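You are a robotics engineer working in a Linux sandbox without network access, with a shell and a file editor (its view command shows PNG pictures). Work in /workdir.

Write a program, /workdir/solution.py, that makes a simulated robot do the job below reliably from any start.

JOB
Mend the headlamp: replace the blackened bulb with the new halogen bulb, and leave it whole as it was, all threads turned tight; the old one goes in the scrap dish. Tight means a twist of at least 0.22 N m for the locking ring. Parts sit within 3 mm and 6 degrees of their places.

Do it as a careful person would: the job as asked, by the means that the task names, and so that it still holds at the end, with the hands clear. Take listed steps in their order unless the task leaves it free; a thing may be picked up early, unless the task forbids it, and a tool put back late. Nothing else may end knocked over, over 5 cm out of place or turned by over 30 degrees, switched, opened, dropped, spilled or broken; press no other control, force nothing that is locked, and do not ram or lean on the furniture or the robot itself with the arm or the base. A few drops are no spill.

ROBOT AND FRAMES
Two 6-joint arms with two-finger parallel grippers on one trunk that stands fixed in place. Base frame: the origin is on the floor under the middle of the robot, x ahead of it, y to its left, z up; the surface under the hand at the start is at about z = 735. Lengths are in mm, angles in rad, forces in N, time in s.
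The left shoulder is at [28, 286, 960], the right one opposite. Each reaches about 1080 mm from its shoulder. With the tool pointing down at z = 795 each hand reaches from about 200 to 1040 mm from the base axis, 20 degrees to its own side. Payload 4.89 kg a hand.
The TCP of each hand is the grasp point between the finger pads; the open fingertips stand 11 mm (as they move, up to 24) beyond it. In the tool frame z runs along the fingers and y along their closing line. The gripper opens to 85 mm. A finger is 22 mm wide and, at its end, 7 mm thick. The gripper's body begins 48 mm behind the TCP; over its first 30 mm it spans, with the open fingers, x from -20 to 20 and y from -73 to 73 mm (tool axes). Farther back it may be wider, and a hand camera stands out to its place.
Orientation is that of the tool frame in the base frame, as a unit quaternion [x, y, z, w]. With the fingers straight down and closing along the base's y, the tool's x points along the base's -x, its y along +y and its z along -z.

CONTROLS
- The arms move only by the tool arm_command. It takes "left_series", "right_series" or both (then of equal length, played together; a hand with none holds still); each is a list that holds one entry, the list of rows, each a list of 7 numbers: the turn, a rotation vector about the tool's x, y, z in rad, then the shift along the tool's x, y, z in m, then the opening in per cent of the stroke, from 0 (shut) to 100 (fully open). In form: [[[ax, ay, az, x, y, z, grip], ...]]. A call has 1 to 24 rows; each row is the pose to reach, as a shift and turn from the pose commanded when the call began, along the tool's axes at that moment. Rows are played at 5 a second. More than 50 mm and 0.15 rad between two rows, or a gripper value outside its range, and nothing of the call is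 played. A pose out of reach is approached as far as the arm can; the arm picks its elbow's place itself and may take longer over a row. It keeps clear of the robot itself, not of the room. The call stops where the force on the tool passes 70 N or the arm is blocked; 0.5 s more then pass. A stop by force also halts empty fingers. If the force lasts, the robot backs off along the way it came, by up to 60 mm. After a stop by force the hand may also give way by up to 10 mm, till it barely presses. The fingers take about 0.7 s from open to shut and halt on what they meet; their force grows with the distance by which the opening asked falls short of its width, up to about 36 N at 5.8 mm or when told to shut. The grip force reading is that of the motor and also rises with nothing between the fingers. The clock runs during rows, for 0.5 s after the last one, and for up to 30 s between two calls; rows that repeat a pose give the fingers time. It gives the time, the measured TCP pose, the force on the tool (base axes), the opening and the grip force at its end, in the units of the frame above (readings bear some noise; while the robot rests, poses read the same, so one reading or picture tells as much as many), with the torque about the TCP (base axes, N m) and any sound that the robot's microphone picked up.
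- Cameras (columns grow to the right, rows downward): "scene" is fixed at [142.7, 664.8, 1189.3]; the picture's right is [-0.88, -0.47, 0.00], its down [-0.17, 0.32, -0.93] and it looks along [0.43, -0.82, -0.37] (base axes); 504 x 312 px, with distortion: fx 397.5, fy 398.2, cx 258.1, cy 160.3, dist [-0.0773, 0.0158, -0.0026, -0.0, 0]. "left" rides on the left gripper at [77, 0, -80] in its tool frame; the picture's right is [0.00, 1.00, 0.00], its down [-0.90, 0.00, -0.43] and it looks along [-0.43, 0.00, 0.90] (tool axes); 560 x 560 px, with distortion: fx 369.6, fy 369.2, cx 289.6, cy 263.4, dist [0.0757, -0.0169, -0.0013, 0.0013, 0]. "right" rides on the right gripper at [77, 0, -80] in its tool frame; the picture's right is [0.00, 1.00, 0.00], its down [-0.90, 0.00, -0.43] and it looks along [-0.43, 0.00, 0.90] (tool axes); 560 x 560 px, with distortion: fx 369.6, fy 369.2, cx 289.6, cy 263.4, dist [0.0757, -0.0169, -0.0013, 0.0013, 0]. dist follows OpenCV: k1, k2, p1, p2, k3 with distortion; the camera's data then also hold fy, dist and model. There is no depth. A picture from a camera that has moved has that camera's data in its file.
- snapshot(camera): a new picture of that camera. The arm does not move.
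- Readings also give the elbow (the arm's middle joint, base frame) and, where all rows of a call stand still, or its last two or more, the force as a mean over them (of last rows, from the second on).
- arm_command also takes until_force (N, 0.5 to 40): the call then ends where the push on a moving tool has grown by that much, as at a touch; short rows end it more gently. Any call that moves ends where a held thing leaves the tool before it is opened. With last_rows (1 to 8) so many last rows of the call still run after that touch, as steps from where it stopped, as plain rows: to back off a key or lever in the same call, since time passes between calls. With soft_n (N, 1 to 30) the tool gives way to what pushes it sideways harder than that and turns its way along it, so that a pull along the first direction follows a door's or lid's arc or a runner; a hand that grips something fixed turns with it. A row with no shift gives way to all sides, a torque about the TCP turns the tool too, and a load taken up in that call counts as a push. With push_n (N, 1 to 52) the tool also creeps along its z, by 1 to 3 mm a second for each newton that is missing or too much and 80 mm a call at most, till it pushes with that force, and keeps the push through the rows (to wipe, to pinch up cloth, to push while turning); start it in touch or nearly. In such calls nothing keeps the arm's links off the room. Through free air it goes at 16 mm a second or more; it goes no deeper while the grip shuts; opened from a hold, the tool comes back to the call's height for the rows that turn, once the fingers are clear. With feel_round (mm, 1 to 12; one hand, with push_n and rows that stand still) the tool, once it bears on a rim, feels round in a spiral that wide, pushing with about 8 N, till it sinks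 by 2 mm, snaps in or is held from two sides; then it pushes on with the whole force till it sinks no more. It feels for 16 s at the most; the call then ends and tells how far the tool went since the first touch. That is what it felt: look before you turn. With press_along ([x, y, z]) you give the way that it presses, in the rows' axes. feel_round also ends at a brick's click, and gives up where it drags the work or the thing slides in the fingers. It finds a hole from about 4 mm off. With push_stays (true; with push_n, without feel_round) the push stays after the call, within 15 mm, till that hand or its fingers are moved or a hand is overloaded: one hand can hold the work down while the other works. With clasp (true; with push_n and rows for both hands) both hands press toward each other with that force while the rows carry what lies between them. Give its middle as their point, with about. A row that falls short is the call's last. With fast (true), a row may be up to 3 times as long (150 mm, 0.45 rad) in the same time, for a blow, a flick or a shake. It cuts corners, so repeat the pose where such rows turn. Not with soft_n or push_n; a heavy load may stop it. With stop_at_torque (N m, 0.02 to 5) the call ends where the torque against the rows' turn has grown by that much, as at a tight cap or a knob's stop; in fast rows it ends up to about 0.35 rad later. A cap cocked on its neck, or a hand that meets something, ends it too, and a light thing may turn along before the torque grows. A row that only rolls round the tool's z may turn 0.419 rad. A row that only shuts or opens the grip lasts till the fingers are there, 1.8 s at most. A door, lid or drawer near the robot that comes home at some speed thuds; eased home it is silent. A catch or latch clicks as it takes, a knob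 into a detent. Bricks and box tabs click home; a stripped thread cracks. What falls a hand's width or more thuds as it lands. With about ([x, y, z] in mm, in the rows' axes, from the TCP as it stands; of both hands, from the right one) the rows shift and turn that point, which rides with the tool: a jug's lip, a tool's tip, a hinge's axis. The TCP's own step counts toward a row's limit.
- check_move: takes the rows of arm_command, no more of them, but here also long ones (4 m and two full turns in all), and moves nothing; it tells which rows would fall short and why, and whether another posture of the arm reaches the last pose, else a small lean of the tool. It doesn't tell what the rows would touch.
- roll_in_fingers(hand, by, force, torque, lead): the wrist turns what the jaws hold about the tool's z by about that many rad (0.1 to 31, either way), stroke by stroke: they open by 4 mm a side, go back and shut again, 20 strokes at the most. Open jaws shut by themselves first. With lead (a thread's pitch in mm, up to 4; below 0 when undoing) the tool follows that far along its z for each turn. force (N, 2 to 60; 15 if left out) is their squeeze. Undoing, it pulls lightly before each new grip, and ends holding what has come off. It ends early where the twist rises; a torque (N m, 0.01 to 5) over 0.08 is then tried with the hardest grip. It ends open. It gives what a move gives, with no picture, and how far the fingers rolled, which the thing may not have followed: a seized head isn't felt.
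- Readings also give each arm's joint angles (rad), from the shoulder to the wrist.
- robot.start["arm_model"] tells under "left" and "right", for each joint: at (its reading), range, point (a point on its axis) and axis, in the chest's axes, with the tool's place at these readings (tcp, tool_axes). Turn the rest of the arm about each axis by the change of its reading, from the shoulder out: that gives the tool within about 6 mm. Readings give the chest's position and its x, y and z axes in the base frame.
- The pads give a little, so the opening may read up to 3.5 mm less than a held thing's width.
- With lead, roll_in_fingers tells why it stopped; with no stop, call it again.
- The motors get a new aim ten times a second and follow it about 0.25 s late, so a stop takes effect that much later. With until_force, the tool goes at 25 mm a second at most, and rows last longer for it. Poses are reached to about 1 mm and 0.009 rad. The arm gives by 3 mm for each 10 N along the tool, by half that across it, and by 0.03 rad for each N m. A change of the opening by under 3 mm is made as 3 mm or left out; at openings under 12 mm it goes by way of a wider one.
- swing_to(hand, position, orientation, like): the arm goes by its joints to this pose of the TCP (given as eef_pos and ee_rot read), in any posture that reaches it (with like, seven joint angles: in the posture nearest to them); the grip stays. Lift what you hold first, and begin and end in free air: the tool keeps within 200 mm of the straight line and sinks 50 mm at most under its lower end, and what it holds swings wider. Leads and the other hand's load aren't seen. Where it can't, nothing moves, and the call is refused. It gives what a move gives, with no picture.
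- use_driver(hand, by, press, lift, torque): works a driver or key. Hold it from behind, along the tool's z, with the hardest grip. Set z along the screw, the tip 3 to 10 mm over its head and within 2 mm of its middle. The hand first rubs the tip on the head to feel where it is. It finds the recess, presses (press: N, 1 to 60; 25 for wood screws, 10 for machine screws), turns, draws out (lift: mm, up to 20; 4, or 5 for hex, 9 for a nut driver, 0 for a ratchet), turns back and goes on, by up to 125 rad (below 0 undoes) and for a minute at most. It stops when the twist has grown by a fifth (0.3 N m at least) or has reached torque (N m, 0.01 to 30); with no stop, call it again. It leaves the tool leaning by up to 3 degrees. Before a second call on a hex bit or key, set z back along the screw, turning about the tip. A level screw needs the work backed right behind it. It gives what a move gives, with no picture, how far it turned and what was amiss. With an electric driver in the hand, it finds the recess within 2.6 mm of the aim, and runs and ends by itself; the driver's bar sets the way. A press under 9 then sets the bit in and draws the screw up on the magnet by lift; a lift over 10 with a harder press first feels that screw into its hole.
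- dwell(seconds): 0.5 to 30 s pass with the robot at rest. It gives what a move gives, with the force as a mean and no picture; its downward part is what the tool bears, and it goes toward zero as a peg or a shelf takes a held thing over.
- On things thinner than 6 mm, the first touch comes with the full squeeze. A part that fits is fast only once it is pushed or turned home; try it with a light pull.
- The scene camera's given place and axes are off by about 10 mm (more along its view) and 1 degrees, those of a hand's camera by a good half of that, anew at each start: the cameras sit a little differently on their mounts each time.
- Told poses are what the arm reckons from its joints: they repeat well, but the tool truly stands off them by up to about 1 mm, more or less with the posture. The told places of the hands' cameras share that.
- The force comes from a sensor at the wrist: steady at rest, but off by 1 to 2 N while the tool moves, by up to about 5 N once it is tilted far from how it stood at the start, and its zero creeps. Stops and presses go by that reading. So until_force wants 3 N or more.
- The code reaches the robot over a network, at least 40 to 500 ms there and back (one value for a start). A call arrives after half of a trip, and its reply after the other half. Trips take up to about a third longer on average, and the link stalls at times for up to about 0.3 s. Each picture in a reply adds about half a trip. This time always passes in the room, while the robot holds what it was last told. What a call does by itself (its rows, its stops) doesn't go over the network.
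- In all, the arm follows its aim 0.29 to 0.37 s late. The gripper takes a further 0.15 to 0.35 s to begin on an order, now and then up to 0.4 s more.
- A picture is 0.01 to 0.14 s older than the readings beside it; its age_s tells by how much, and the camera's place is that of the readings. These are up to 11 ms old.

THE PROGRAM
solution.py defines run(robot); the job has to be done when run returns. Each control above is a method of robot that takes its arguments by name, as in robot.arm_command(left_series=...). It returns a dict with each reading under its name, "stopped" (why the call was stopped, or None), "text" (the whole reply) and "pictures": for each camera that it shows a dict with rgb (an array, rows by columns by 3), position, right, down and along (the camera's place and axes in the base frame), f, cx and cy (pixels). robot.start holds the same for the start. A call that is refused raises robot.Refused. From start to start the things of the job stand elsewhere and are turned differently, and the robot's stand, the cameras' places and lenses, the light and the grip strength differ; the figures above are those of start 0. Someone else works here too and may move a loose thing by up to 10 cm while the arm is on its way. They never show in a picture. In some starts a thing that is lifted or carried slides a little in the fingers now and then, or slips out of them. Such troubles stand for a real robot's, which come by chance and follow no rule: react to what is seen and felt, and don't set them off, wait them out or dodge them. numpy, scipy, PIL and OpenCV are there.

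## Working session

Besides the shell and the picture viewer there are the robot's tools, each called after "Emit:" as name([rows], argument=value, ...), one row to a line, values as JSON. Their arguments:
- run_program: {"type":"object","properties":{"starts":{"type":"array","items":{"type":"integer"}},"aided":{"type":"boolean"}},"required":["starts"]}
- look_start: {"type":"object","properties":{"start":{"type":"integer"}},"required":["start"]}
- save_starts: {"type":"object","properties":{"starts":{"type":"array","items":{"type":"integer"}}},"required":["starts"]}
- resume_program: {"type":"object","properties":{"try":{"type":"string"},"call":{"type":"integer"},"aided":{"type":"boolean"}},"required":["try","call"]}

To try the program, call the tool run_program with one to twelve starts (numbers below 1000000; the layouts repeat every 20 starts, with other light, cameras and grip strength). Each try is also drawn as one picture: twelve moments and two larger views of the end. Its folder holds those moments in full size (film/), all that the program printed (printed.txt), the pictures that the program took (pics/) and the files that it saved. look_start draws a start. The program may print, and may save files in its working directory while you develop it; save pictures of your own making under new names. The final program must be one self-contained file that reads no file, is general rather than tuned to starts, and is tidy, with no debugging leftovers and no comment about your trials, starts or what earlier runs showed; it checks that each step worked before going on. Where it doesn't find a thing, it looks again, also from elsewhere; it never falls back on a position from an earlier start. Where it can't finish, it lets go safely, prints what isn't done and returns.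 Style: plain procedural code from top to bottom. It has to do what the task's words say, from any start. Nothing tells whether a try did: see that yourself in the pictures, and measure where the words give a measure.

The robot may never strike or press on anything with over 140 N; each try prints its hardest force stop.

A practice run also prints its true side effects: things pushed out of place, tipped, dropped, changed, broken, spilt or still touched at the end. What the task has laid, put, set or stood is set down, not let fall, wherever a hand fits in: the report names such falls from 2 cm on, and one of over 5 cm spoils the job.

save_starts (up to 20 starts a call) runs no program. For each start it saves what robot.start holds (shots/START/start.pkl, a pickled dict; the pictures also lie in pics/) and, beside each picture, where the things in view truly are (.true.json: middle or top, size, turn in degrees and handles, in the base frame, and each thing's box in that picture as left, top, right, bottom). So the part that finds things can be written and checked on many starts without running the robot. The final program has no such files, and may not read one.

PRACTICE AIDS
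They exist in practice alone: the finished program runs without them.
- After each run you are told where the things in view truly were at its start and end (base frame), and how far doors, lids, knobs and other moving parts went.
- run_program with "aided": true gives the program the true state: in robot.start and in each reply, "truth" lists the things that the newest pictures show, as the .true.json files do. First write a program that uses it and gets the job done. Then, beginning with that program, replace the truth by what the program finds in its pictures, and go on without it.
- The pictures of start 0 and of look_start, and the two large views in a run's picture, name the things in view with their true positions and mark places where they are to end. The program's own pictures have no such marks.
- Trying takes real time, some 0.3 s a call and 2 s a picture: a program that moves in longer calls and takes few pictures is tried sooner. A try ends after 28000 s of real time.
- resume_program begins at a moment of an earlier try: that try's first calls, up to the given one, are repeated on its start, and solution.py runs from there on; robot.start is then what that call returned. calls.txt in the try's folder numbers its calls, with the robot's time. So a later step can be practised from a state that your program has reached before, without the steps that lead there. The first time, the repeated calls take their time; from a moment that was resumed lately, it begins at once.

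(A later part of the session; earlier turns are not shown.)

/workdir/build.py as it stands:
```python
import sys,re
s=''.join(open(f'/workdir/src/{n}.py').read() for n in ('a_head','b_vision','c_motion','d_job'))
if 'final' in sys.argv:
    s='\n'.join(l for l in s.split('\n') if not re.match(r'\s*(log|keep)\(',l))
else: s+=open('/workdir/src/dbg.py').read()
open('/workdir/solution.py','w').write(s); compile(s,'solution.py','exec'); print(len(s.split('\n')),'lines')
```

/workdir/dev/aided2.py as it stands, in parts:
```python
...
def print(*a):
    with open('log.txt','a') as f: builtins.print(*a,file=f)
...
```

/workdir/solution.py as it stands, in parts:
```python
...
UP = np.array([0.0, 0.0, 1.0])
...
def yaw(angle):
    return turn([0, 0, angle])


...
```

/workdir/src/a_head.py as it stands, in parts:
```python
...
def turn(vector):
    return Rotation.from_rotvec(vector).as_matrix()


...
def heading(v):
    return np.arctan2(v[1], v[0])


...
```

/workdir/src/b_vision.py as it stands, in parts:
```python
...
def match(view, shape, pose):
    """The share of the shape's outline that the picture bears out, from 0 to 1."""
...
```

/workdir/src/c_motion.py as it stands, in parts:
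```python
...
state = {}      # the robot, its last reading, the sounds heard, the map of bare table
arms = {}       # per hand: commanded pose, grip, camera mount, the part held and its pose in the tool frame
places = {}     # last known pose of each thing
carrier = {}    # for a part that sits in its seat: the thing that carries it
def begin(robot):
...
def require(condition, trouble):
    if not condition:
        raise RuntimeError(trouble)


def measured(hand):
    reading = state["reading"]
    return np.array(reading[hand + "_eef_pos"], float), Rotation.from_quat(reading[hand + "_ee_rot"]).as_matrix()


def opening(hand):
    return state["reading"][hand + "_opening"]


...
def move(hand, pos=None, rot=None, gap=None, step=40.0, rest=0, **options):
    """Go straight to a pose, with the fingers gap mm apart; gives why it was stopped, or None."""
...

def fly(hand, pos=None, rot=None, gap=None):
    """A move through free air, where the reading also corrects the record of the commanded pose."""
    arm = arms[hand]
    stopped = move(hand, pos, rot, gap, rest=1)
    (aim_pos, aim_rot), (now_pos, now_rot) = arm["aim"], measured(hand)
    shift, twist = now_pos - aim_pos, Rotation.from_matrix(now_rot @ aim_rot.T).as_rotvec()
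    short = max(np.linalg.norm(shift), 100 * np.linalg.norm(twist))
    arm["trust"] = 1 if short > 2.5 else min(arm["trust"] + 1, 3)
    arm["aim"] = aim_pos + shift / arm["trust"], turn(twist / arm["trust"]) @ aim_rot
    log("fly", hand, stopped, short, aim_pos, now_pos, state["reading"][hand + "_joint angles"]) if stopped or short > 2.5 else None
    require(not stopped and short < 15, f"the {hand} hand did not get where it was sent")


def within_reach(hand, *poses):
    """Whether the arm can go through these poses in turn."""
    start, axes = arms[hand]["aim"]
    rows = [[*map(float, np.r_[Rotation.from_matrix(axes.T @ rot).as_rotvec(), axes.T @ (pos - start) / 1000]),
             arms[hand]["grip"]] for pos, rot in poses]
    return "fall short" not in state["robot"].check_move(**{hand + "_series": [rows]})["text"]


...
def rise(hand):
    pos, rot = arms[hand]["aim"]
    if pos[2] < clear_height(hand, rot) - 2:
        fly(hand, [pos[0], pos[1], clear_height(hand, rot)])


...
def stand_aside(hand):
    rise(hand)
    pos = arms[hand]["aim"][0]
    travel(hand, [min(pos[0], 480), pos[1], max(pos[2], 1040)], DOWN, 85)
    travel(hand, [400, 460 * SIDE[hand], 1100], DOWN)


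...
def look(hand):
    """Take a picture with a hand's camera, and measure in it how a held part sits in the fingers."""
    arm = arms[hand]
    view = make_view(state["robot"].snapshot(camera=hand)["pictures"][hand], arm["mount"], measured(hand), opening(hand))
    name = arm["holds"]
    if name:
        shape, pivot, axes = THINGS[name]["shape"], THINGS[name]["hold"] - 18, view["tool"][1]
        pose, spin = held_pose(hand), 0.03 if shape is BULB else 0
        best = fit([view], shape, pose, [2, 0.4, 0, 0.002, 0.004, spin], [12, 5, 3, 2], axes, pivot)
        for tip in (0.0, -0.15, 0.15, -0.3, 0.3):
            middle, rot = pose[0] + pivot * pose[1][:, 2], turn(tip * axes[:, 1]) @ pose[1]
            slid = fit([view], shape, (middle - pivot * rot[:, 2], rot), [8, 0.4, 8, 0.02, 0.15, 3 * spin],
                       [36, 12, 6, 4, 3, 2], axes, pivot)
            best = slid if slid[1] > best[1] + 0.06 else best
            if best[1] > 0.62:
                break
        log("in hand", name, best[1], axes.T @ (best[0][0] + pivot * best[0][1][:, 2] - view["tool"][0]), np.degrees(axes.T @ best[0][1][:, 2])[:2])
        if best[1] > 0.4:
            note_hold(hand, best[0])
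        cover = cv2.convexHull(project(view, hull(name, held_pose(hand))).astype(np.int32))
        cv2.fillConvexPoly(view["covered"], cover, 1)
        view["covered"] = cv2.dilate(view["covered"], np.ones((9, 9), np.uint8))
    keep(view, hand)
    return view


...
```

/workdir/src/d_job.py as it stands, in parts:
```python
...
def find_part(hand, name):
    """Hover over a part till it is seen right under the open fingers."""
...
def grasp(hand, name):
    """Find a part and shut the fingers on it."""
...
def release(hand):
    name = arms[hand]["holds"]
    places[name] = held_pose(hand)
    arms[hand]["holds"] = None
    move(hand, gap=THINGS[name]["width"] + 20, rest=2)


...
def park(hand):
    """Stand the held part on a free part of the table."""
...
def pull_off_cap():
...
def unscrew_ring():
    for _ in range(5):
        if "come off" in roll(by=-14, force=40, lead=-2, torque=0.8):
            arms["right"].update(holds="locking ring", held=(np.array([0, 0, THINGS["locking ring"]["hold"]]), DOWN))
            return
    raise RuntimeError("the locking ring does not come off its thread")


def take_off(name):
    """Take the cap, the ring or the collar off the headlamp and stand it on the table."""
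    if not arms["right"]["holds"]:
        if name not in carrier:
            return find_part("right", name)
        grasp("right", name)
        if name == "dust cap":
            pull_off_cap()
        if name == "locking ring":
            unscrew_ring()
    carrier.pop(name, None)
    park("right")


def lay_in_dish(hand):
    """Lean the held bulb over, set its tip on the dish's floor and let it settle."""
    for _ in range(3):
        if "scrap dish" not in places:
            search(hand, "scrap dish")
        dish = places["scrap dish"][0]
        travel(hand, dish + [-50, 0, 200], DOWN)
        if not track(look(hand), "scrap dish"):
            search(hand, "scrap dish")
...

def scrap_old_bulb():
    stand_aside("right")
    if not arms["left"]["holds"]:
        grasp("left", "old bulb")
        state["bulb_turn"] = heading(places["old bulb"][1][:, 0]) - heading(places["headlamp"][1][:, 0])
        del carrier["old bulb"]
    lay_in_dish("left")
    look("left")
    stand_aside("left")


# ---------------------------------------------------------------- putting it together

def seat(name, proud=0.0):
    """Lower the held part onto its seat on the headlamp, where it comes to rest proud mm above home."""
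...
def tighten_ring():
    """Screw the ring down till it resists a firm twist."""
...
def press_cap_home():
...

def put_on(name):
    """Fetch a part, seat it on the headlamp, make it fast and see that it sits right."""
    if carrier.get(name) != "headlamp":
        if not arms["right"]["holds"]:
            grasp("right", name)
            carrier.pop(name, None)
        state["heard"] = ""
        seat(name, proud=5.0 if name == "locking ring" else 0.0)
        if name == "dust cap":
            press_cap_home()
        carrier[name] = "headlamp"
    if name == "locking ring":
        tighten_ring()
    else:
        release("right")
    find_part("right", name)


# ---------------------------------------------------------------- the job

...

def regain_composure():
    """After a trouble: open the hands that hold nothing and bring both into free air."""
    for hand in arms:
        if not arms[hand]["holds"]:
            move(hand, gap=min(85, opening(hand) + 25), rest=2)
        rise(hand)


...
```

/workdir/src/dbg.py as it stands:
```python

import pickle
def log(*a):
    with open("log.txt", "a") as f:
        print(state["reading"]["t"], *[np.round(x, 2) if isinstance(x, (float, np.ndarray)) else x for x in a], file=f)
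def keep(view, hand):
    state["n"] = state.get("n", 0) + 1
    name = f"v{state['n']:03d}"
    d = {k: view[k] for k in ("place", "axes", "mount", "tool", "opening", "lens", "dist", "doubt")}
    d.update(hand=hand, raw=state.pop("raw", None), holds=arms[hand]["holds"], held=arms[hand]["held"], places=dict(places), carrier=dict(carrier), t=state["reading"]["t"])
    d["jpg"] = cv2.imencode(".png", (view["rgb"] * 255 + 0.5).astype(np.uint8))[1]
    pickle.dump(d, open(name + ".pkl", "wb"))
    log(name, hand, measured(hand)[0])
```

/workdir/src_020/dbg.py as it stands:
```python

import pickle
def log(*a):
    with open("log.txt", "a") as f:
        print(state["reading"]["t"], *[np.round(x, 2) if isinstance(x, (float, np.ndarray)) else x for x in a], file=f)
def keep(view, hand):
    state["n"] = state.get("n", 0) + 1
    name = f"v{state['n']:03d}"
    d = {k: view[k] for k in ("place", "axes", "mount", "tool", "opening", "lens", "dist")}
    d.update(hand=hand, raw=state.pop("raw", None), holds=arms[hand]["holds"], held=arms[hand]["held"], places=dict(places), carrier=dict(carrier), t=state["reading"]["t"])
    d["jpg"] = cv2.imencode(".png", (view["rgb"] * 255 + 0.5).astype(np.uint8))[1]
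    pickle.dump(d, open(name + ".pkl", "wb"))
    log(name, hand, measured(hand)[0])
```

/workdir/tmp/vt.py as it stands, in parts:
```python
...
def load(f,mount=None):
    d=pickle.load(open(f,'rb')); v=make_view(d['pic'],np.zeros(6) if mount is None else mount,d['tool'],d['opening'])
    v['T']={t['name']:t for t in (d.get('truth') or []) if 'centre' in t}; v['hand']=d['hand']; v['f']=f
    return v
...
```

```bash
cd /workdir && grep "grasp\|in hand\|touch\|felt" runs/025_start204/log.txt | cut -c1-100; cat > tmp/slides.py <<'E'
import sys,re,glob,numpy as np
def nums(s): return [float(x) for x in re.findall(r'-?\d+\.?\d*(?:e[-+]?\d+)?',s)]
for d in sorted(sum([glob.glob(a) for a in sys.argv[1:]],[])):
    cur=None; out=[]
    for l in open(d+'/log.txt'):
        m=re.match(r'([\d.]+) in hand (\D+) ([\d.]+) \[(.*?)\](.*)',l)
        if m: cur=(m[2],nums(m[4]),m[3],m[1])
        m=re.match(r'([\d.]+) touch (\D+) \[(.*?)\]',l)
        if m and cur and cur[0]==m[2] and m[2]!='old bulb':
            z=cur[1][2]-18; t=nums(m[3])[2]
            if abs(z)>1.2 or abs(z+t)>1.9: out.append(f'{cur[3]} {m[2].split()[-1]} x{cur[1][0]:.1f} z{z:.1f} touch{t:.1f};')
    if out: print(d[5:],*out)
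E
python3 tmp/slides.py 'runs/019*' 'runs/02[0-5]*'
```

```text
71.0 grasp dust cap 19.5 [0.48 0.08 0.25] [-0.9, 0.2, -0.6]
79.2 touch None [0.61 0.1  0.51] [-0.1, -0.3, 1.0] stopped in row 7 (left hand): the force on the to
97.1 in hand dust cap 0.82 [ 0.23 -0.27 18.25] [-0.44  0.13]
104.7 touch dust cap [ 0.3  -0.43 -0.25] [0.1, 0.2, 0.4] stopped in row 7 (right hand): the force on
116.8 grasp locking ring 44.7 [-0.02  0.21 -0.15] [-0.5, 0.1, 0.4]
205.9 in hand locking ring 0.7 [-0.28 -0.3  18.  ] [0.01 0.02]
213.5 touch locking ring [0.47 0.41 1.3 ] [0.0, -0.1, 0.8] stopped in row 7 (right hand): the force 
226.3 grasp pressure collar 32.5 [0.11 0.1  0.06] [0.2, 0.5, 0.5]
230.1 in hand pressure collar 0.83 [ 0.09 -0.32 20.87] [-0.11  0.39]
237.4 touch pressure collar [-0.15  0.32  0.63] [-0.7, 0.3, -0.4] stopped in row 7 (right hand): the
256.8 grasp old bulb 23.1 [0.23 0.3  0.54] [-0.3, -0.3, 0.8]
260.8 in hand old bulb 0.72 [ 0.23 -0.24 18.54] [ 0.13 -0.11]
267.5 in hand old bulb 0.72 [-2.300e-01  1.000e-02  1.854e+01] [ 0.13 -0.11]
272.8 touch old bulb [ 0.37 -0.42  0.07] [-0.2, -0.4, -1.0] stopped in row 7 (left hand): the force 
296.3 grasp new bulb 23.1 [-0.21  0.    0.22] [0.0, 0.1, -0.1]
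300.2 in hand new bulb 0.6 [-1.1  -0.26 18.22] [0.05 0.01]
303.7 in hand new bulb 0.65 [-0.72 -0.33 18.22] [0.11 0.01]
307.4 touch new bulb [ 0.44  0.55 -0.52] [-0.7, 0.2, 0.7] stopped in row 7 (right hand): the force o
323.2 grasp pressure collar 32.5 [ 0.46 -0.03  0.4 ] [-0.8, 0.8, 0.2]
327.3 in hand pressure collar 0.82 [-0.05 -0.09 18.4 ] [0.03 0.  ]
329.3 in hand pressure collar 0.75 [-0.3  -0.15 18.4 ] [0.05 0.  ]
332.9 touch pressure collar [ 0.18  0.45 -0.3 ] [-0.4, 0.6, 0.7] stopped in row 7 (right hand): the 
346.3 grasp locking ring 44.5 [-0.33 -0.17  0.  ] [-0.2, 0.2, 0.1]
350.1 in hand locking ring 0.66 [-0.18 -0.11 18.  ] [0.14 0.11]
352.2 in hand locking ring 0.64 [-0.46 -0.3  18.  ] [0.11 0.11]
355.8 touch locking ring [ 0.07 -0.4   0.3 ] [0.4, -0.3, 0.2] stopped in row 6 (right hand): the for
448.7 grasp dust cap 19.5 [ 0.23 -0.02 -0.1 ] [-0.9, 0.5, 0.6]
452.4 in hand dust cap 0.75 [ 0.04 -0.41 17.9 ] [-0.21  0.03]
455.1 in hand dust cap 0.75 [ 0.05 -0.08 17.9 ] [-0.31  0.01]
458.6 touch dust cap [0.11 0.18 1.4 ] [0.1, 1.1, 0.7] stopped in row 6 (right hand): the force on th
019_start12 230.0 ring x-0.1 z2.2 touch0.2;
019_start14 436.3 ring x0.6 z-0.3 touch7.0;
019_start15 95.5 cap x-0.4 z-0.6 touch-1.5; 219.9 ring x-0.9 z1.9 touch0.0;
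019_start6 224.7 ring x-0.1 z1.4 touch0.8; 426.4 ring x-0.4 z-0.1 touch7.1;
019_start8 543.4 cap x-0.1 z0.3 touch1.6;
020_start101 205.6 ring x0.1 z1.7 touch-0.1;
020_start102 248.1 ring x0.0 z1.4 touch-0.3; 575.5 cap x-0.2 z2.5 touch1.0;
020_start103 217.4 ring x-1.2 z2.1 touch-0.2;
020_start105 486.5 cap x0.0 z0.4 touch1.6;
020_start109 226.5 ring x-0.8 z1.6 touch1.1; 428.1 ring x0.0 z-0.3 touch7.2;
020_start110 533.4 cap x0.6 z-2.1 touch1.3;
020_start111 214.5 ring x0.7 z1.8 touch0.5;
020_start16 208.1 ring x-0.5 z1.8 touch0.3;
020_start17 188.6 ring x-0.4 z1.2 touch0.2;
020_start18 211.9 ring x-0.4 z1.5 touch1.1;
021_start19 382.9 ring x1.1 z-1.7 touch2.0;
021_start201 300.3 ring x-1.0 z2.2 touch0.4;
021_start203 246.4 ring x0.1 z2.8 touch-0.2; 362.8 bulb x0.5 z-1.5 touch1.4;
021_start205 250.1 ring x-0.6 z1.4 touch0.4; 347.2 bulb x1.5 z-1.7 touch1.5;
021_start208 232.7 ring x-0.6 z1.8 touch0.0;
021_start212 229.0 ring x0.4 z1.7 touch0.4;Traceback (most recent call last):
  File "/workdir/tmp/slides.py", line 5, in <module>
    for l in open(d+'/log.txt'):
             ~~~~^^^^^^^^^^^^^^
FileNotFoundError: [Errno 2] No such file or directory: 'runs/022_start107/log.txt'
```

```bash
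cd /workdir && python3 - <<'E'
def sub(f,a,b):
    s=open(f).read(); assert s.count(a)==1,(f,a,s.count(a)); open(f,'w').write(s.replace(a,b))
s=open('src/c_motion.py').read()
i=s.index('def fly('); j=s.index('def within_reach')
s=s[:i]+'''def fly(hand, pos=None, rot=None, gap=None):
    """A move through free air, where the reading also corrects the record of the commanded pose."""
    arm = arms[hand]
    for _ in range(2):
        require(not move(hand, pos, rot, gap, rest=1), f"the {hand} hand was stopped on its way")
        (pos, rot), (now_pos, now_rot) = arm["aim"], measured(hand)
        shift, twist = now_pos - pos, Rotation.from_matrix(now_rot @ rot.T).as_rotvec()
        short = max(np.linalg.norm(shift), 100 * np.linalg.norm(twist))
        arm["trust"] = 1 if short > 2.5 else min(arm["trust"] + 1, 3)
        arm["aim"] = pos + shift / arm["trust"], turn(twist / arm["trust"]) @ rot
        if short < 4:
            return
        log("fly", hand, short, pos, now_pos, state["reading"][hand + "_joint angles"])
    require(short < 15, f"the {hand} hand did not get where it was sent")


'''+s[j:]
open('src/c_motion.py','w').write(s)
sub('src/c_motion.py','''            best = slid if slid[1] > best[1] + 0.06 else best
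''','''            if slid[1] > best[1] + (0.06 if slid[0][0][2] < pose[0][2] else 0.14):
                best = slid
''')
s=open('src/d_job.py').read()
i=s.index('def take_off('); j=s.index('def lay_in_dish')
s=s[:i]+'''def fetch(hand, name):
    """Get a part into a hand, freeing it if it is fast on the headlamp."""
    if not arms[hand]["holds"]:
        grasp(hand, name)
    if name == "dust cap" and name in carrier:
        pull_off_cap()
    if name == "locking ring" and name in carrier:
        unscrew_ring()
    carrier.pop(name, None)


def take_off(name):
    """Take the cap, the ring or the collar off the headlamp and stand it on the table."""
    fetch("right", name)
    park("right")


'''+s[j:]
i=s.index('def scrap_old_bulb('); j=s.index('# ---------------------------------------------------------------- putting it together')
s=s[:i]+'''def scrap_old_bulb():
    stand_aside("right")
    fetch("left", "old bulb")
    if state["bulb_turn"] is None:
        state["bulb_turn"] = heading(places["old bulb"][1][:, 0]) - heading(places["headlamp"][1][:, 0])
    lay_in_dish("left")
    look("left")
    stand_aside("left")


'''+s[j:]
i=s.index('def put_on('); j=s.index('# ---------------------------------------------------------------- the job')
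s=s[:i]+'''def put_on(name):
    """Fetch a part, seat it on the headlamp, make it fast and see that it sits right."""
    fetch("right", name)
    state["heard"] = ""
    seat(name, proud=5.0 if name == "locking ring" else 0.0)
    carrier[name] = "headlamp"
    if name == "dust cap":
        press_cap_home()
    if name == "locking ring":
        tighten_ring()
    else:
        release("right")
    find_part("right", name)


'''+s[j:]
i=s.index('def regain_composure(')
s=s[:i]+'''def clear_hands():
    """After a trouble: open the hands that hold nothing fast and bring them into free air."""
    for hand, arm in arms.items():
        if arm["holds"] in carrier:
            arm["holds"] = None
        if not arm["holds"]:
            move(hand, gap=min(85, opening(hand) + 25), rest=2)
        rise(hand)


def attempt(title, step, *arguments):
    """Try a step up to four times; tells whether it was done."""
    for number in range(4):
        try:
            if number:
                clear_hands()
            step(*arguments)
            return True
        except (RuntimeError, state["robot"].Refused) as trouble:
            print(f"Trying to {title}: {trouble}.")
            log("TROUBLE", title, trouble)
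    return False


def leave_off():
    """Set down whatever the hands still hold and take them away."""
    clear_hands()
    for hand, arm in arms.items():
        if arm["holds"]:
            park(hand)
        stand_aside(hand)


def run(robot):
    begin(robot)
    steps = [("find the things", survey),
             ("take off the dust cap", take_off, "dust cap"),
             ("unscrew the locking ring", take_off, "locking ring"),
             ("take off the pressure collar", take_off, "pressure collar"),
             ("put the old bulb in the scrap dish", scrap_old_bulb),
             ("fit the new bulb", put_on, "new bulb"),
             ("fit the pressure collar", put_on, "pressure collar"),
             ("screw the locking ring tight", put_on, "locking ring"),
             ("press on the dust cap", put_on, "dust cap")]
    while steps and attempt(*steps[0]):
        log("===== done", steps[0][0])
        del steps[0]
    attempt("take the hands away", leave_off)
    print("Not done: " + "; ".join(step[0] for step in steps) + "." if steps else "The headlamp is mended.")
'''
open('src/d_job.py','w').write(s)
E
python3 build.py
```

```text
1004 lines
```

Emit:
run_program(starts=[300,301])

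```text
start 300: the program ran to its end; ended at 489 s after 203 calls; force stops 0; side effects: none; picture: runs/026_start300/film.png
truly, at the start (base frame, mm): headlamp unit middle [515.0, -85.0, 777.0], turned -90.0 degrees; halogen bulb middle [521.0, -263.0, 785.0], turned -105.0 degrees; rubber dust cap middle [515.0, -85.0, 835.0], turned -90.0 degrees; scrap dish top [589.0, 203.0, 739.0], turned -88.0 degrees; scrap dish middle [589.0, 203.0, 748.0], turned -88.0 degrees; bulb block middle [520.0, -264.0, 764.0], turned -105.0 degrees; teal work t-shirt middle [803.0, 346.0, 778.0], its own corners (two of the hem, then the upper outer ends) [[679.0, 346.0, 744.0], [827.0, 359.0, 742.0], [713.0, 232.0, 737.0], [722.0, 407.0, 736.0]], the middle of its top edge [941.0, 315.0, 742.0], 14% lying open; headlamp leaflet middle [790.0, -104.0, 868.0], turned -95.0 degrees
truly, at the end (base frame, mm): headlamp unit middle [515.0, -85.0, 777.0], turned -90.0 degrees; rubber dust cap middle [515.0, -85.0, 835.0], turned -90.0 degrees; blackened bulb middle [578.0, 187.0, 755.0], turned 2.0 degrees; scrap dish top [589.0, 203.0, 739.0], turned -88.0 degrees; bulb block middle [520.0, -264.0, 764.0], turned -105.0 degrees
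The headlamp is mended.

start 301: the program ran to its end; ended at 532 s after 204 calls; force stops 0; side effects: none; picture: runs/026_start301/film.png
truly, at the start (base frame, mm): headlamp unit middle [565.0, 15.0, 777.0], turned -90.0 degrees; halogen bulb middle [639.0, -236.0, 785.0], turned -87.0 degrees; rubber dust cap middle [565.0, 15.0, 835.0], turned -90.0 degrees; scrap dish top [665.0, 292.0, 739.0], turned -71.0 degrees; scrap dish middle [665.0, 292.0, 748.0], turned -71.0 degrees; bulb block middle [639.0, -237.0, 764.0], turned -87.0 degrees; teal work t-shirt middle [854.0, 446.0, 778.0], its own corners (two of the hem, then the upper outer ends) [[729.0, 445.0, 744.0], [877.0, 459.0, 742.0], [763.0, 332.0, 737.0], [772.0, 507.0, 736.0]], the middle of its top edge [991.0, 415.0, 742.0], 14% lying open
truly, at the end (base frame, mm): headlamp unit middle [565.0, 14.0, 777.0], turned -90.0 degrees; rubber dust cap middle [565.0, 14.0, 835.0], turned -90.0 degrees; blackened bulb middle [663.0, 283.0, 755.0], turned 21.0 degrees; scrap dish top [665.0, 292.0, 739.0], turned -71.0 degrees
The headlamp is mended.
```

```bash
cd /workdir && wc -l solution.py && python3 tmp/sum.py 'runs/026_*' && ls runs | tail -3 && df -h . | tail -1
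```

```text
1003 solution.py
026_start300 MOVED 64.9 headlamp [509.2, -88.0]->[514.97, -85.17] pop R-14.0 R-4.7:it has come of touch ring 1.6 touch bulb -1.46 R15.7:the twist at t touch cap 1.3 P18s | low: i:ring=0.62 i:bulb=0.63
026_start301 MOVED 73.5 headlamp [558.95, 14.44]->[564.76, 14.65] pop R-14.0 R-4.9:it has come of touch bulb -2.06 R15.8:the twist at t touch cap 1.7 P18 P30s | low: i:bulb=0.66
025_start208
026_start300
026_start301
/dev/vda        252G  3.9G   78G   5% /
```

Emit:
run_program(starts=[302,303,304,305,306,307,308,309,310,311,312,313])

```text
start 302: the program ran to its end; ended at 536 s after 211 calls; force stops 0; side effects: none; picture: runs/027_start302/film.png
truly, at the start (base frame, mm): headlamp unit middle [515.0, 15.0, 777.0], turned -90.0 degrees; halogen bulb middle [545.0, -187.0, 785.0], turned -72.0 degrees; rubber dust cap middle [515.0, 15.0, 835.0], turned -90.0 degrees; scrap dish top [582.0, 280.0, 739.0], turned -90.0 degrees; teal work t-shirt middle [804.0, 446.0, 778.0], its own corners (two of the hem, then the upper outer ends) [[679.0, 445.0, 744.0], [827.0, 459.0, 742.0], [713.0, 332.0, 737.0], [722.0, 507.0, 736.0]], the middle of its top edge [941.0, 415.0, 742.0], 14% lying open; scrap dish middle [582.0, 280.0, 748.0], turned -90.0 degrees; bulb block middle [544.0, -188.0, 764.0], turned -72.0 degrees; headlamp leaflet middle [827.0, 16.0, 868.0], turned -98.0 degrees
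truly, at the end (base frame, mm): headlamp unit middle [515.0, 15.0, 777.0], turned -90.0 degrees; rubber dust cap middle [515.0, 15.0, 835.0], turned -90.0 degrees; blackened bulb middle [573.0, 266.0, 754.0], turned 12.0 degrees; scrap dish top [582.0, 280.0, 739.0], turned -90.0 degrees; scrap dish middle [582.0, 280.0, 748.0], turned -90.0 degrees
Trying to fit the pressure collar: the pressure collar has moved.
The headlamp is mended.

start 303: the program ran to its end; ended at 497 s after 203 calls; force stops 0; side effects: none; picture: runs/027_start303/film.png
truly, at the start (base frame, mm): headlamp unit middle [415.0, -85.0, 777.0], turned -90.0 degrees; halogen bulb middle [414.0, -277.0, 785.0], turned -126.0 degrees; rubber dust cap middle [415.0, -85.0, 835.0], turned -90.0 degrees; scrap dish top [529.0, 183.0, 739.0], turned -77.0 degrees; headlamp leaflet middle [717.0, -164.0, 868.0], turned -94.0 degrees; scrap dish middle [529.0, 183.0, 748.0], turned -77.0 degrees; teal work t-shirt middle [704.0, 346.0, 778.0], its own corners (two of the hem, then the upper outer ends) [[579.0, 345.0, 744.0], [727.0, 359.0, 742.0], [613.0, 232.0, 737.0], [622.0, 407.0, 736.0]], the middle of its top edge [841.0, 315.0, 742.0], 14% lying open; bulb block middle [413.0, -277.0, 764.0], turned -126.0 degrees
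truly, at the end (base frame, mm): headlamp unit middle [415.0, -85.0, 777.0], turned -90.0 degrees; rubber dust cap middle [415.0, -85.0, 835.0], turned -90.0 degrees; blackened bulb middle [524.0, 171.0, 754.0], turned 13.0 degrees; scrap dish top [529.0, 183.0, 739.0], turned -77.0 degrees; bulb block middle [413.0, -277.0, 764.0], turned -126.0 degrees
The headlamp is mended.

start 304: the program ran to its end; ended at 487 s after 203 calls; force stops 0; side effects: none; picture: runs/027_start304/film.png
truly, at the start (base frame, mm): 
truly, at the end (base frame, mm): headlamp unit middle [415.0, 14.0, 777.0], turned -90.0 degrees; rubber dust cap middle [415.0, 14.0, 835.0], turned -91.0 degrees; blackened bulb middle [514.0, 278.0, 755.0], turned 21.0 degrees; scrap dish top [514.0, 291.0, 739.0], turned -92.0 degrees; scrap dish middle [514.0, 291.0, 748.0], turned -92.0 degrees; bulb block middle [457.0, -232.0, 764.0], turned -64.0 degrees; teal work t-shirt middle [704.0, 446.0, 778.0], its own corners (two of the hem, then the upper outer ends) [[579.0, 445.0, 744.0], [727.0, 459.0, 742.0], [613.0, 332.0, 737.0], [622.0, 507.0, 736.0]], the middle of its top edge [841.0, 415.0, 742.0], 14% lying open
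The headlamp is mended.

start 305: the program crashed; ended at 352 s after 139 calls; force stops 0; side effects: none; picture: runs/027_start305/film.png
truly, at the start (base frame, mm): headlamp unit middle [515.0, -35.0, 777.0], turned -90.0 degrees; halogen bulb middle [514.0, -275.0, 785.0], turned -97.0 degrees; rubber dust cap middle [515.0, -35.0, 835.0], turned -90.0 degrees; scrap dish top [588.0, 247.0, 739.0], turned -87.0 degrees; bulb block middle [513.0, -276.0, 764.0], turned -97.0 degrees; scrap dish middle [588.0, 247.0, 748.0], turned -87.0 degrees; teal work t-shirt middle [804.0, 396.0, 778.0], its own corners (two of the hem, then the upper outer ends) [[679.0, 395.0, 744.0], [827.0, 409.0, 742.0], [713.0, 282.0, 737.0], [722.0, 457.0, 736.0]], the middle of its top edge [941.0, 365.0, 742.0], 14% lying open; headlamp leaflet middle [806.0, -58.0, 868.0], turned -95.0 degrees
truly, at the end (base frame, mm): 
Trying to fit the new bulb: the new bulb slipped out of the fingers.
Traceback (most recent call last):
  File "solution.py", line 986, in run
    while steps and attempt(*steps[0]):
                    ~~~~~~~^^^^^^^^^^^
  File "solution.py", line 958, in attempt
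    step(*arguments)
    ~~~~^^^^^^^^^^^^
  File "solution.py", line 920, in put_on
    fetch("right", name)
    ~~~~~^^^^^^^^^^^^^^^
  File "solution.py", line 813, in fetch
    grasp(hand, name)
    ~~~~~^^^^^^^^^^^^
  File "solution.py", line 699, in grasp
    find_part(hand, name)
    ~~~~~~~~~^^^^^^^^^^^^
  File "solution.py", line 692, in find_part
    search(hand, base or name)
    ~~~~~~^^^^^^^^^^^^^^^^^^^^
  File "solution.py", line 626, in search
    pose, score = detect(view, THINGS[name], full_shape(name))
                  ~~~~~~^^^^^^^^^^^^^^^^^^^^^^^^^^^^^^^^^^^^^^
  File "solution.py", line 373, in detect
    for place in sightings(view, thing["patch"]):
                                 ~~~~~^^^^^^^^^
KeyError: 'patch'

start 306: the program ran to its end; ended at 515 s after 204 calls; force stops 0; side effects: none; picture: runs/027_start306/film.png
truly, at the start (base frame, mm): 
truly, at the end (base frame, mm): headlamp unit middle [515.0, -85.0, 777.0], turned -90.0 degrees; pressure collar middle [515.0, -85.0, 826.0], turned -90.0 degrees; rubber dust cap middle [515.0, -85.0, 835.0], turned -90.0 degrees; blackened bulb middle [604.0, 171.0, 755.0], turned 10.0 degrees; scrap dish top [613.0, 186.0, 739.0], turned -96.0 degrees; bulb block middle [569.0, -310.0, 764.0], turned -71.0 degrees
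The headlamp is mended.

start 307: the program ran to its end; ended at 548 s after 203 calls; force stops 0; side effects: none; picture: runs/027_start307/film.png
truly, at the start (base frame, mm): headlamp unit middle [515.0, 15.0, 777.0], turned -90.0 degrees; halogen bulb middle [528.0, -168.0, 785.0], turned -62.0 degrees; rubber dust cap middle [515.0, 15.0, 835.0], turned -90.0 degrees; scrap dish top [613.0, 299.0, 739.0], turned -84.0 degrees; bulb block middle [527.0, -169.0, 764.0], turned -62.0 degrees; scrap dish middle [613.0, 299.0, 748.0], turned -84.0 degrees; teal work t-shirt middle [803.0, 446.0, 778.0], its own corners (two of the hem, then the upper outer ends) [[679.0, 446.0, 744.0], [827.0, 459.0, 742.0], [713.0, 332.0, 737.0], [722.0, 507.0, 736.0]], the middle of its top edge [941.0, 415.0, 742.0], 14% lying open; headlamp leaflet middle [786.0, -98.0, 868.0], turned -83.0 degrees
truly, at the end (base frame, mm): headlamp unit middle [515.0, 15.0, 777.0], turned -90.0 degrees; locking ring middle [515.0, 15.0, 823.0], turned -91.0 degrees; rubber dust cap middle [515.0, 15.0, 835.0], turned -90.0 degrees; blackened bulb middle [606.0, 290.0, 754.0], turned 12.0 degrees; scrap dish top [614.0, 299.0, 739.0], turned -84.0 degrees; scrap dish middle [614.0, 299.0, 748.0], turned -84.0 degrees
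The headlamp is mended.

start 308: the program ran to its end; ended at 519 s after 203 calls; force stops 0; side effects: none; picture: runs/027_start308/film.png
truly, at the start (base frame, mm): headlamp unit middle [415.0, -85.0, 777.0], turned -90.0 degrees; halogen bulb middle [448.0, -277.0, 785.0], turned -103.0 degrees; rubber dust cap middle [415.0, -85.0, 835.0], turned -90.0 degrees; scrap dish top [486.0, 186.0, 739.0], turned -84.0 degrees; headlamp leaflet middle [668.0, -43.0, 868.0], turned -92.0 degrees; bulb block middle [448.0, -278.0, 764.0], turned -103.0 degrees; scrap dish middle [486.0, 186.0, 748.0], turned -84.0 degrees; teal work t-shirt middle [704.0, 346.0, 778.0], its own corners (two of the hem, then the upper outer ends) [[579.0, 345.0, 744.0], [727.0, 359.0, 742.0], [613.0, 232.0, 737.0], [622.0, 407.0, 736.0]], the middle of its top edge [841.0, 315.0, 742.0], 14% lying open
truly, at the end (base frame, mm): headlamp unit middle [415.0, -85.0, 777.0], turned -91.0 degrees; rubber dust cap middle [415.0, -85.0, 835.0], turned -90.0 degrees; blackened bulb middle [481.0, 176.0, 754.0], turned 15.0 degrees; scrap dish top [486.0, 186.0, 739.0], turned -84.0 degrees; bulb block middle [448.0, -278.0, 764.0], turned -103.0 degrees
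The headlamp is mended.

start 309: the program ran to its end; ended at 491 s after 215 calls; force stops 0; side effects: none; picture: runs/027_start309/film.png
truly, at the start (base frame, mm): headlamp unit middle [465.0, 15.0, 777.0], turned -90.0 degrees; halogen bulb middle [501.0, -250.0, 785.0], turned -59.0 degrees; rubber dust cap middle [465.0, 15.0, 835.0], turned -90.0 degrees; scrap dish top [550.0, 281.0, 739.0], turned -88.0 degrees; scrap dish middle [550.0, 281.0, 748.0], turned -88.0 degrees; bulb block middle [501.0, -251.0, 764.0], turned -59.0 degrees; headlamp leaflet middle [768.0, 19.0, 868.0], turned -77.0 degrees; teal work t-shirt middle [754.0, 446.0, 778.0], its own corners (two of the hem, then the upper outer ends) [[629.0, 445.0, 744.0], [777.0, 459.0, 742.0], [663.0, 332.0, 737.0], [672.0, 507.0, 736.0]], the middle of its top edge [891.0, 415.0, 742.0], 14% lying open
truly, at the end (base frame, mm): headlamp unit middle [464.0, 15.0, 777.0], turned -90.0 degrees; locking ring middle [464.0, 15.0, 823.0], turned -103.0 degrees; rubber dust cap middle [464.0, 15.0, 835.0], turned -90.0 degrees; blackened bulb middle [549.0, 264.0, 755.0], turned 26.0 degrees; scrap dish top [550.0, 281.0, 739.0], turned -88.0 degrees; bulb block middle [501.0, -251.0, 764.0], turned -59.0 degrees; scrap dish middle [550.0, 281.0, 748.0], turned -88.0 degrees
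Trying to press on the dust cap: the fingers missed the dust cap.
The headlamp is mended.

start 310: the program ran to its end; ended at 474 s after 204 calls; force stops 0; side effects: none; picture: runs/027_start310/film.png
truly, at the start (base frame, mm): headlamp unit middle [515.0, 15.0, 777.0], turned -90.0 degrees; halogen bulb middle [588.0, -173.0, 785.0], turned -59.0 degrees; rubber dust cap middle [515.0, 15.0, 835.0], turned -90.0 degrees; scrap dish top [591.0, 306.0, 739.0], turned -96.0 degrees; bulb block middle [588.0, -174.0, 764.0], turned -59.0 degrees; scrap dish middle [591.0, 306.0, 748.0], turned -96.0 degrees; headlamp leaflet middle [819.0, 69.0, 868.0], turned -95.0 degrees; teal work t-shirt middle [804.0, 446.0, 778.0], its own corners (two of the hem, then the upper outer ends) [[679.0, 445.0, 744.0], [827.0, 459.0, 742.0], [713.0, 332.0, 737.0], [722.0, 507.0, 736.0]], the middle of its top edge [941.0, 415.0, 742.0], 14% lying open
truly, at the end (base frame, mm): headlamp unit middle [515.0, 14.0, 777.0], turned -91.0 degrees; rubber dust cap middle [515.0, 14.0, 835.0], turned -91.0 degrees; blackened bulb middle [587.0, 291.0, 754.0], turned 10.0 degrees; scrap dish top [591.0, 306.0, 739.0], turned -96.0 degrees; scrap dish middle [591.0, 306.0, 748.0], turned -96.0 degrees
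The headlamp is mended.

start 311: the program ran to its end; ended at 521 s after 204 calls; force stops 0; side effects: none; picture: runs/027_start311/film.png
truly, at the start (base frame, mm): headlamp unit middle [415.0, -35.0, 777.0], turned -90.0 degrees; halogen bulb middle [414.0, -226.0, 785.0], turned -110.0 degrees; rubber dust cap middle [415.0, -35.0, 835.0], turned -90.0 degrees; scrap dish top [495.0, 232.0, 739.0], turned -97.0 degrees; headlamp leaflet middle [703.0, -79.0, 868.0], turned -94.0 degrees; scrap dish middle [495.0, 232.0, 748.0], turned -97.0 degrees; bulb block middle [413.0, -226.0, 764.0], turned -110.0 degrees; teal work t-shirt middle [704.0, 396.0, 778.0], its own corners (two of the hem, then the upper outer ends) [[579.0, 395.0, 744.0], [727.0, 409.0, 742.0], [613.0, 282.0, 737.0], [622.0, 457.0, 736.0]], the middle of its top edge [841.0, 365.0, 742.0], 14% lying open
truly, at the end (base frame, mm): headlamp unit middle [415.0, -35.0, 777.0], turned -90.0 degrees; pressure collar middle [415.0, -35.0, 826.0], turned -90.0 degrees; rubber dust cap middle [415.0, -35.0, 835.0], turned -95.0 degrees; blackened bulb middle [490.0, 225.0, 755.0], turned -2.0 degrees; scrap dish top [495.0, 232.0, 739.0], turned -97.0 degrees; bulb block middle [413.0, -226.0, 764.0], turned -110.0 degrees; scrap dish middle [495.0, 232.0, 748.0], turned -97.0 degrees; teal work t-shirt middle [704.0, 396.0, 778.0], its own corners (two of the hem, then the upper outer ends) [[579.0, 395.0, 744.0], [727.0, 409.0, 742.0], [613.0, 282.0, 737.0], [622.0, 457.0, 736.0]], the middle of its top edge [841.0, 365.0, 742.0], 14% lying open
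The headlamp is mended.

start 312: the program ran to its end; ended at 570 s after 212 calls; force stops 0; side effects: none; picture: runs/027_start312/film.png
truly, at the start (base frame, mm): headlamp unit middle [415.0, -35.0, 777.0], turned -90.0 degrees; halogen bulb middle [464.0, -279.0, 785.0], turned -56.0 degrees; rubber dust cap middle [415.0, -35.0, 835.0], turned -90.0 degrees; scrap dish top [489.0, 243.0, 739.0], turned -94.0 degrees; teal work t-shirt middle [704.0, 396.0, 778.0], its own corners (two of the hem, then the upper outer ends) [[579.0, 395.0, 744.0], [727.0, 409.0, 742.0], [613.0, 282.0, 737.0], [622.0, 457.0, 736.0]], the middle of its top edge [841.0, 365.0, 742.0], 14% lying open; bulb block middle [464.0, -280.0, 764.0], turned -56.0 degrees; scrap dish middle [489.0, 243.0, 748.0], turned -94.0 degrees; headlamp leaflet middle [715.0, -75.0, 868.0], turned -94.0 degrees
truly, at the end (base frame, mm): headlamp unit middle [415.0, -35.0, 777.0], turned -90.0 degrees; rubber dust cap middle [415.0, -35.0, 835.0], turned -86.0 degrees; blackened bulb middle [484.0, 229.0, 754.0], turned 12.0 degrees; scrap dish top [489.0, 243.0, 739.0], turned -94.0 degrees; bulb block middle [464.0, -280.0, 764.0], turned -56.0 degrees; scrap dish middle [489.0, 243.0, 748.0], turned -94.0 degrees; teal work t-shirt middle [704.0, 396.0, 778.0], its own corners (two of the hem, then the upper outer ends) [[579.0, 395.0, 744.0], [727.0, 409.0, 742.0], [613.0, 282.0, 737.0], [622.0, 457.0, 736.0]], the middle of its top edge [841.0, 365.0, 742.0], 14% lying open
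Trying to fit the pressure collar: the pressure collar has moved.
The headlamp is mended.

start 313: the program ran to its end; ended at 532 s after 204 calls; force stops 0; side effects: none; picture: runs/027_start313/film.png
truly, at the start (base frame, mm): 
truly, at the end (base frame, mm): headlamp unit middle [515.0, 15.0, 777.0], turned -90.0 degrees; rubber dust cap middle [515.0, 15.0, 835.0], turned -90.0 degrees; blackened bulb middle [586.0, 295.0, 755.0], turned 22.0 degrees; scrap dish top [585.0, 307.0, 739.0], turned -96.0 degrees; bulb block middle [578.0, -262.0, 764.0], turned -74.0 degrees; scrap dish middle [585.0, 307.0, 748.0], turned -96.0 degrees
The headlamp is mended.
```

```bash
cd /workdir; python3 tmp/sum.py 'runs/027_*'; tail -14 runs/027_start305/log.txt | cut -c1-160; tail -16 runs/027_start305/calls.txt; cat runs/027_start305/printed.txt | head -3; ls runs/027_start305/film runs/027_start305/pics | tail -22 | tr '\n' ' '
```

```text
027_start302 MOVED 71.9 headlamp [512.86, 8.89]->[514.82, 14.8] pop R-14.0 R-4.9:it has come of 
    !! 355.3 fit the pressure collar the pressure collar has moved
    R15.7:the twist at t P18 P30s | low: i:ring=0.67 i:bulb=0.65
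027_start303 MOVED 65.0 headlamp [411.69, -82.78]->[414.73, -85.3] touch None 1.41 pop R-14.0 R-4.9:it has come of R15.7:the twist at t touch cap 1.4 P18s | low: t:dish=0.63 i:ring=0.63 i:bulb=0.63
027_start304 pop R-14.0 R-1.9:it has come of R15.7:the twist at t P18s | low: i:bulb=0.61
027_start305 MOVED 73.0 headlamp [510.06, -43.21]->[514.83, -35.37] pop R-14.0 R-4.9:it has come of touch ring 1.8 HAND 338.5 new bulb q0.6 [-0.27, -0.37, 21.64] 0.12 
    !! 342.3 fit the new bulb the new bulb slipped out of the fingers
    | low: i:ring=0.64 t:bulb=0.23 i:bulb=0.6
027_start306 MOVED 67.5 headlamp [517.47, -88.7]->[513.72, -85.32] pop R-14.0 R-4.7:it has come of touch ring 1.7 touch bulb -1.69 R14.8 R0.7:the twist at t touch cap 1.4 P18s | low: 
027_start307 MOVED 76.3 headlamp [517.01, 18.12]->[514.89, 15.02] pop R-14.0 R-4.9:it has come of touch bulb -1.33 R15.8:the twist at t touch cap 1.3 P18s | low: i:ring=0.6 i:collar=0.66 i:bulb=0.56
027_start308 pop R-14.0 R-4.9:it has come of R15.9:the twist at t P18s | low: i:cap=0.67 i:ring=0.59 i:bulb=0.6
027_start309 MOVED 63.0 headlamp [463.55, 8.33]->[464.97, 14.99] pop R-14.0 R-4.9:it has come of HAND 305.1 new bulb q0.63 [-0.48, -0.3, 22.12] 0.13 HAND 308.2 new bulb q0.66 [-0.26, -0.1, 22.12] 0.09 R15.9:the twist at t 
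    !! 447.6 press on the dust cap the fingers missed the dust cap
    touch cap 1.9 P18s | low: i:ring=0.61 i:bulb=0.63
027_start310 MOVED 63.3 headlamp [511.95, 17.56]->[514.6, 14.61] pop R-14.0 R-4.9:it has come of R15.8:the twist at t touch cap 1.3 P18 P30s | low: i:ring=0.64 i:bulb=0.61
027_start311 MOVED 69.9 headlamp [417.08, -39.22]->[415.01, -34.99] pop R-14.0 R-4.9:it has come of touch bulb -1.39 R15.8:the twist at t touch cap 1.6 P18 P30s | low: i:ring=0.65 i:bulb=0.67
027_start312 pop R-14.0 R-4.9:it has come of HAND 242.8 locking ring q0.74 [-0.74, -0.21, 21.13] 0.41 
    !! 376.7 fit the pressure collar the pressure collar has moved
    HAND 397.6 pressure collar q0.65 [-3.06, 0.12, 18.1] 0.25 HAND 400.4 pressure collar q0.7 [-3.53, 0.18, 18.1] 0.25 touch collar 9.78 FELT pressure collar [ 1.26 -0.45 -1.42] R15.8:the twist at t P18 P30s | low: i:ring=0.66 i:collar=0.65 i:bulb=0.56
027_start313 MOVED 74.7 headlamp [511.95, 17.82]->[515.45, 14.68] pop R-14.0 R-4.9:it has come of touch ring 1.6 R15.8:the twist at t touch cap 1.7 P18 P30s | low: i:ring=0.63
325.6 v034 right [ 514.1 -275.8  881.1]
325.6 track bulb block 0.79 [ 513.41 -275.84  735.  ] -7.32
325.6 track new bulb 0.76 [ 513.49 -275.93  744.63] -7.29
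327.9 v035 right [ 513.9 -276.1  875. ]
327.9 track bulb block 0.75 [ 513.4  -275.94  735.  ] -7.33
327.9 track new bulb 0.73 [ 513.49 -276.    744.64] -4.68
334.3 grasp new bulb 23.2 [0.11 0.   0.36] [0.3, 0.1, 0.0]
338.5 in hand new bulb 0.6 [-0.27 -0.37 21.64] [ 0.12 -0.05]
338.5 v036 right [515.  -34.7 921. ]
338.5 track headlamp 0.88 [514.58 -35.36 735.  ] 0.1
342.3 TROUBLE fit the new bulb the new bulb slipped out of the fingers
347.9 v037 right [515.5 -35.5 921.9]
347.9 track new bulb 0.23 [524.11 -31.99 735.  ] 1.68
350.9 v038 right [ 399.8 -129.6 1149.6]
124 325.9 s snapshot
125 327.9 s arm_command
126 328.2 s snapshot
127 330.2 s arm_command
128 332.1 s arm_command
129 334.3 s arm_command
130 336.0 s arm_command
131 338.5 s arm_command
132 338.8 s snapshot
133 342.3 s arm_command
134 343.9 s arm_command
135 345.8 s arm_command
136 347.9 s arm_command
137 348.2 s snapshot
138 350.9 s arm_command
139 351.2 s snapshot
Trying to fit the new bulb: the new bulb slipped out of the fingers.
Traceback (most recent call last):
122_right.json 122_right.png 127_left.json 127_left.png 129_left.json 129_left.png 135_left.json 135_left.png 140_left.json 140_left.png 148_left.json 148_left.png 152_right.json 152_right.png 154_right.json 154_right.png 161_right.json 161_right.png 166_right.json 166_right.png 168_right.json 168_right.png 
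```

View /workdir/runs/027_start305/film.png

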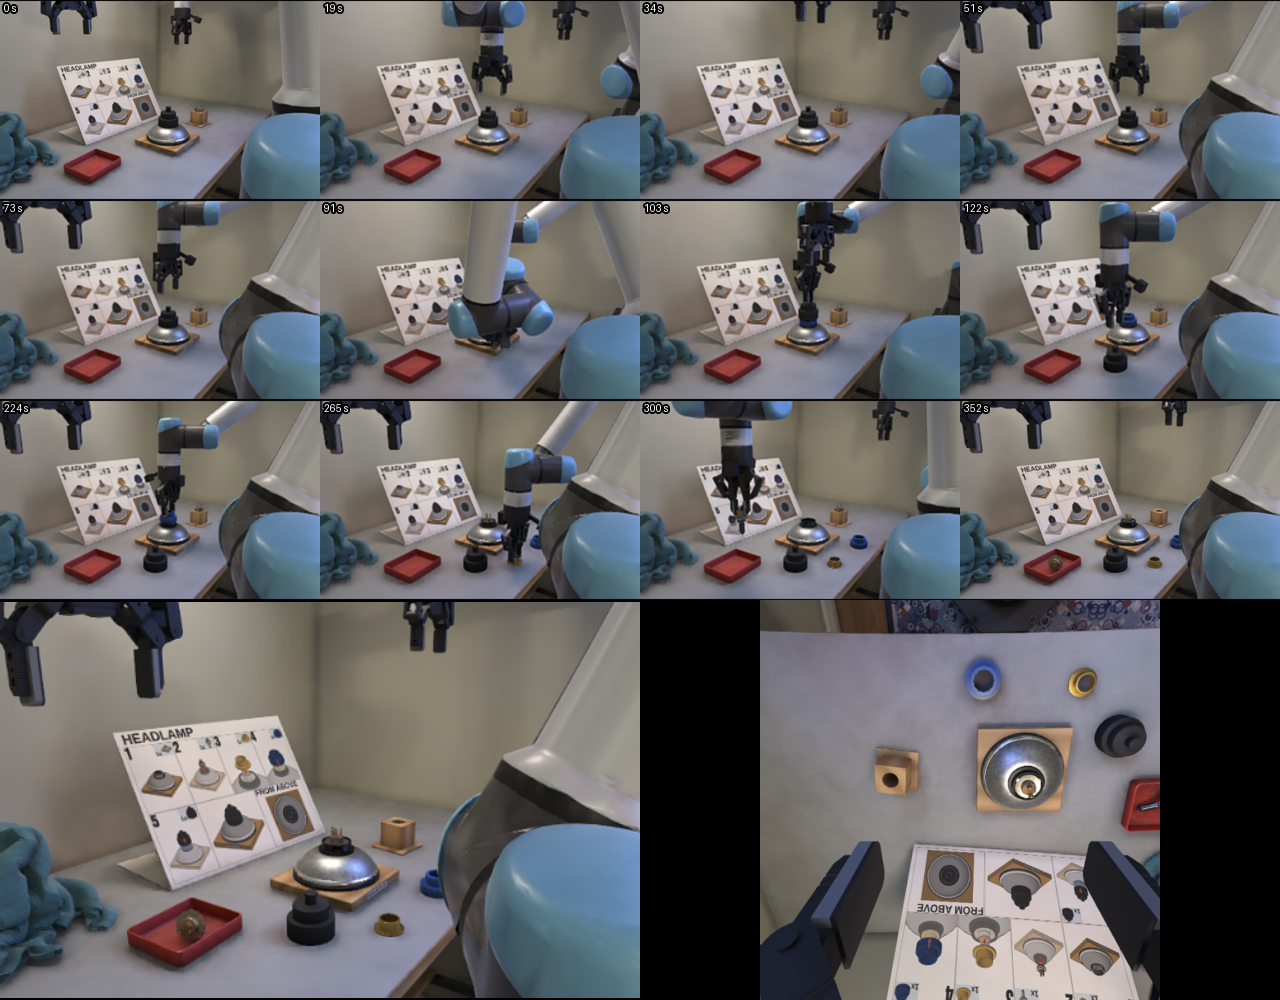

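```bash
cd /workdir && grep calibrate runs/027_start305/log.txt; python3 build.py && cat >> solution.py <<'E'

def run(robot):
    begin(robot)
    import json
    arms["right"]["mount"]=MOUNT
    arms["right"]["grip"]=0.0
    pos,rot=measured("right")
    arms["right"].update(holds="new bulb",held=(np.array([0,0,82.3]),rot.T@yaw(np.radians(-6))))
    carrier.clear()
    def rep():
        look("right"); r=state["reading"]
        print(r["t"],np.round(measured("right")[0]),"open",opening("right"),"held",np.round(arms["right"]["held"][0],1),r["stopped"],r.get("heard"))
    try:
        for dz in (15,30,60,94):
            move("right",pos+dz*UP); rep()
        for k in range(4):
            state["reading"]=robot.dwell(seconds=2); rep()
        for k in range(10):
            move("right",pos+[-60*(k%2==0),0,94]); rep()
    except RuntimeError as e:
        print(e); print(state["reading"]["text"][-400:], state["reading"]["stopped"], opening("right"))
E
python3 - <<'E'
import pickle
d=pickle.load(open('/workdir/runs/027_start305/v036.pkl','rb'))
open('/workdir/solution.py','a').write(f"\nMOUNT=np.array({d['mount'].tolist()})\n")
E
```

```text
28.9 calibrate left 0.86 [515.08 -34.68 735.  ] 0.39 [ 3.92  7.91 -3.83  0.43 13.97 -5.3 ]
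60.1 calibrate right 0.85 [514.85 -35.39 735.  ] 0.06 [-6.14  2.18  1.56  6.16 -3.36  4.03]
1004 lines
```

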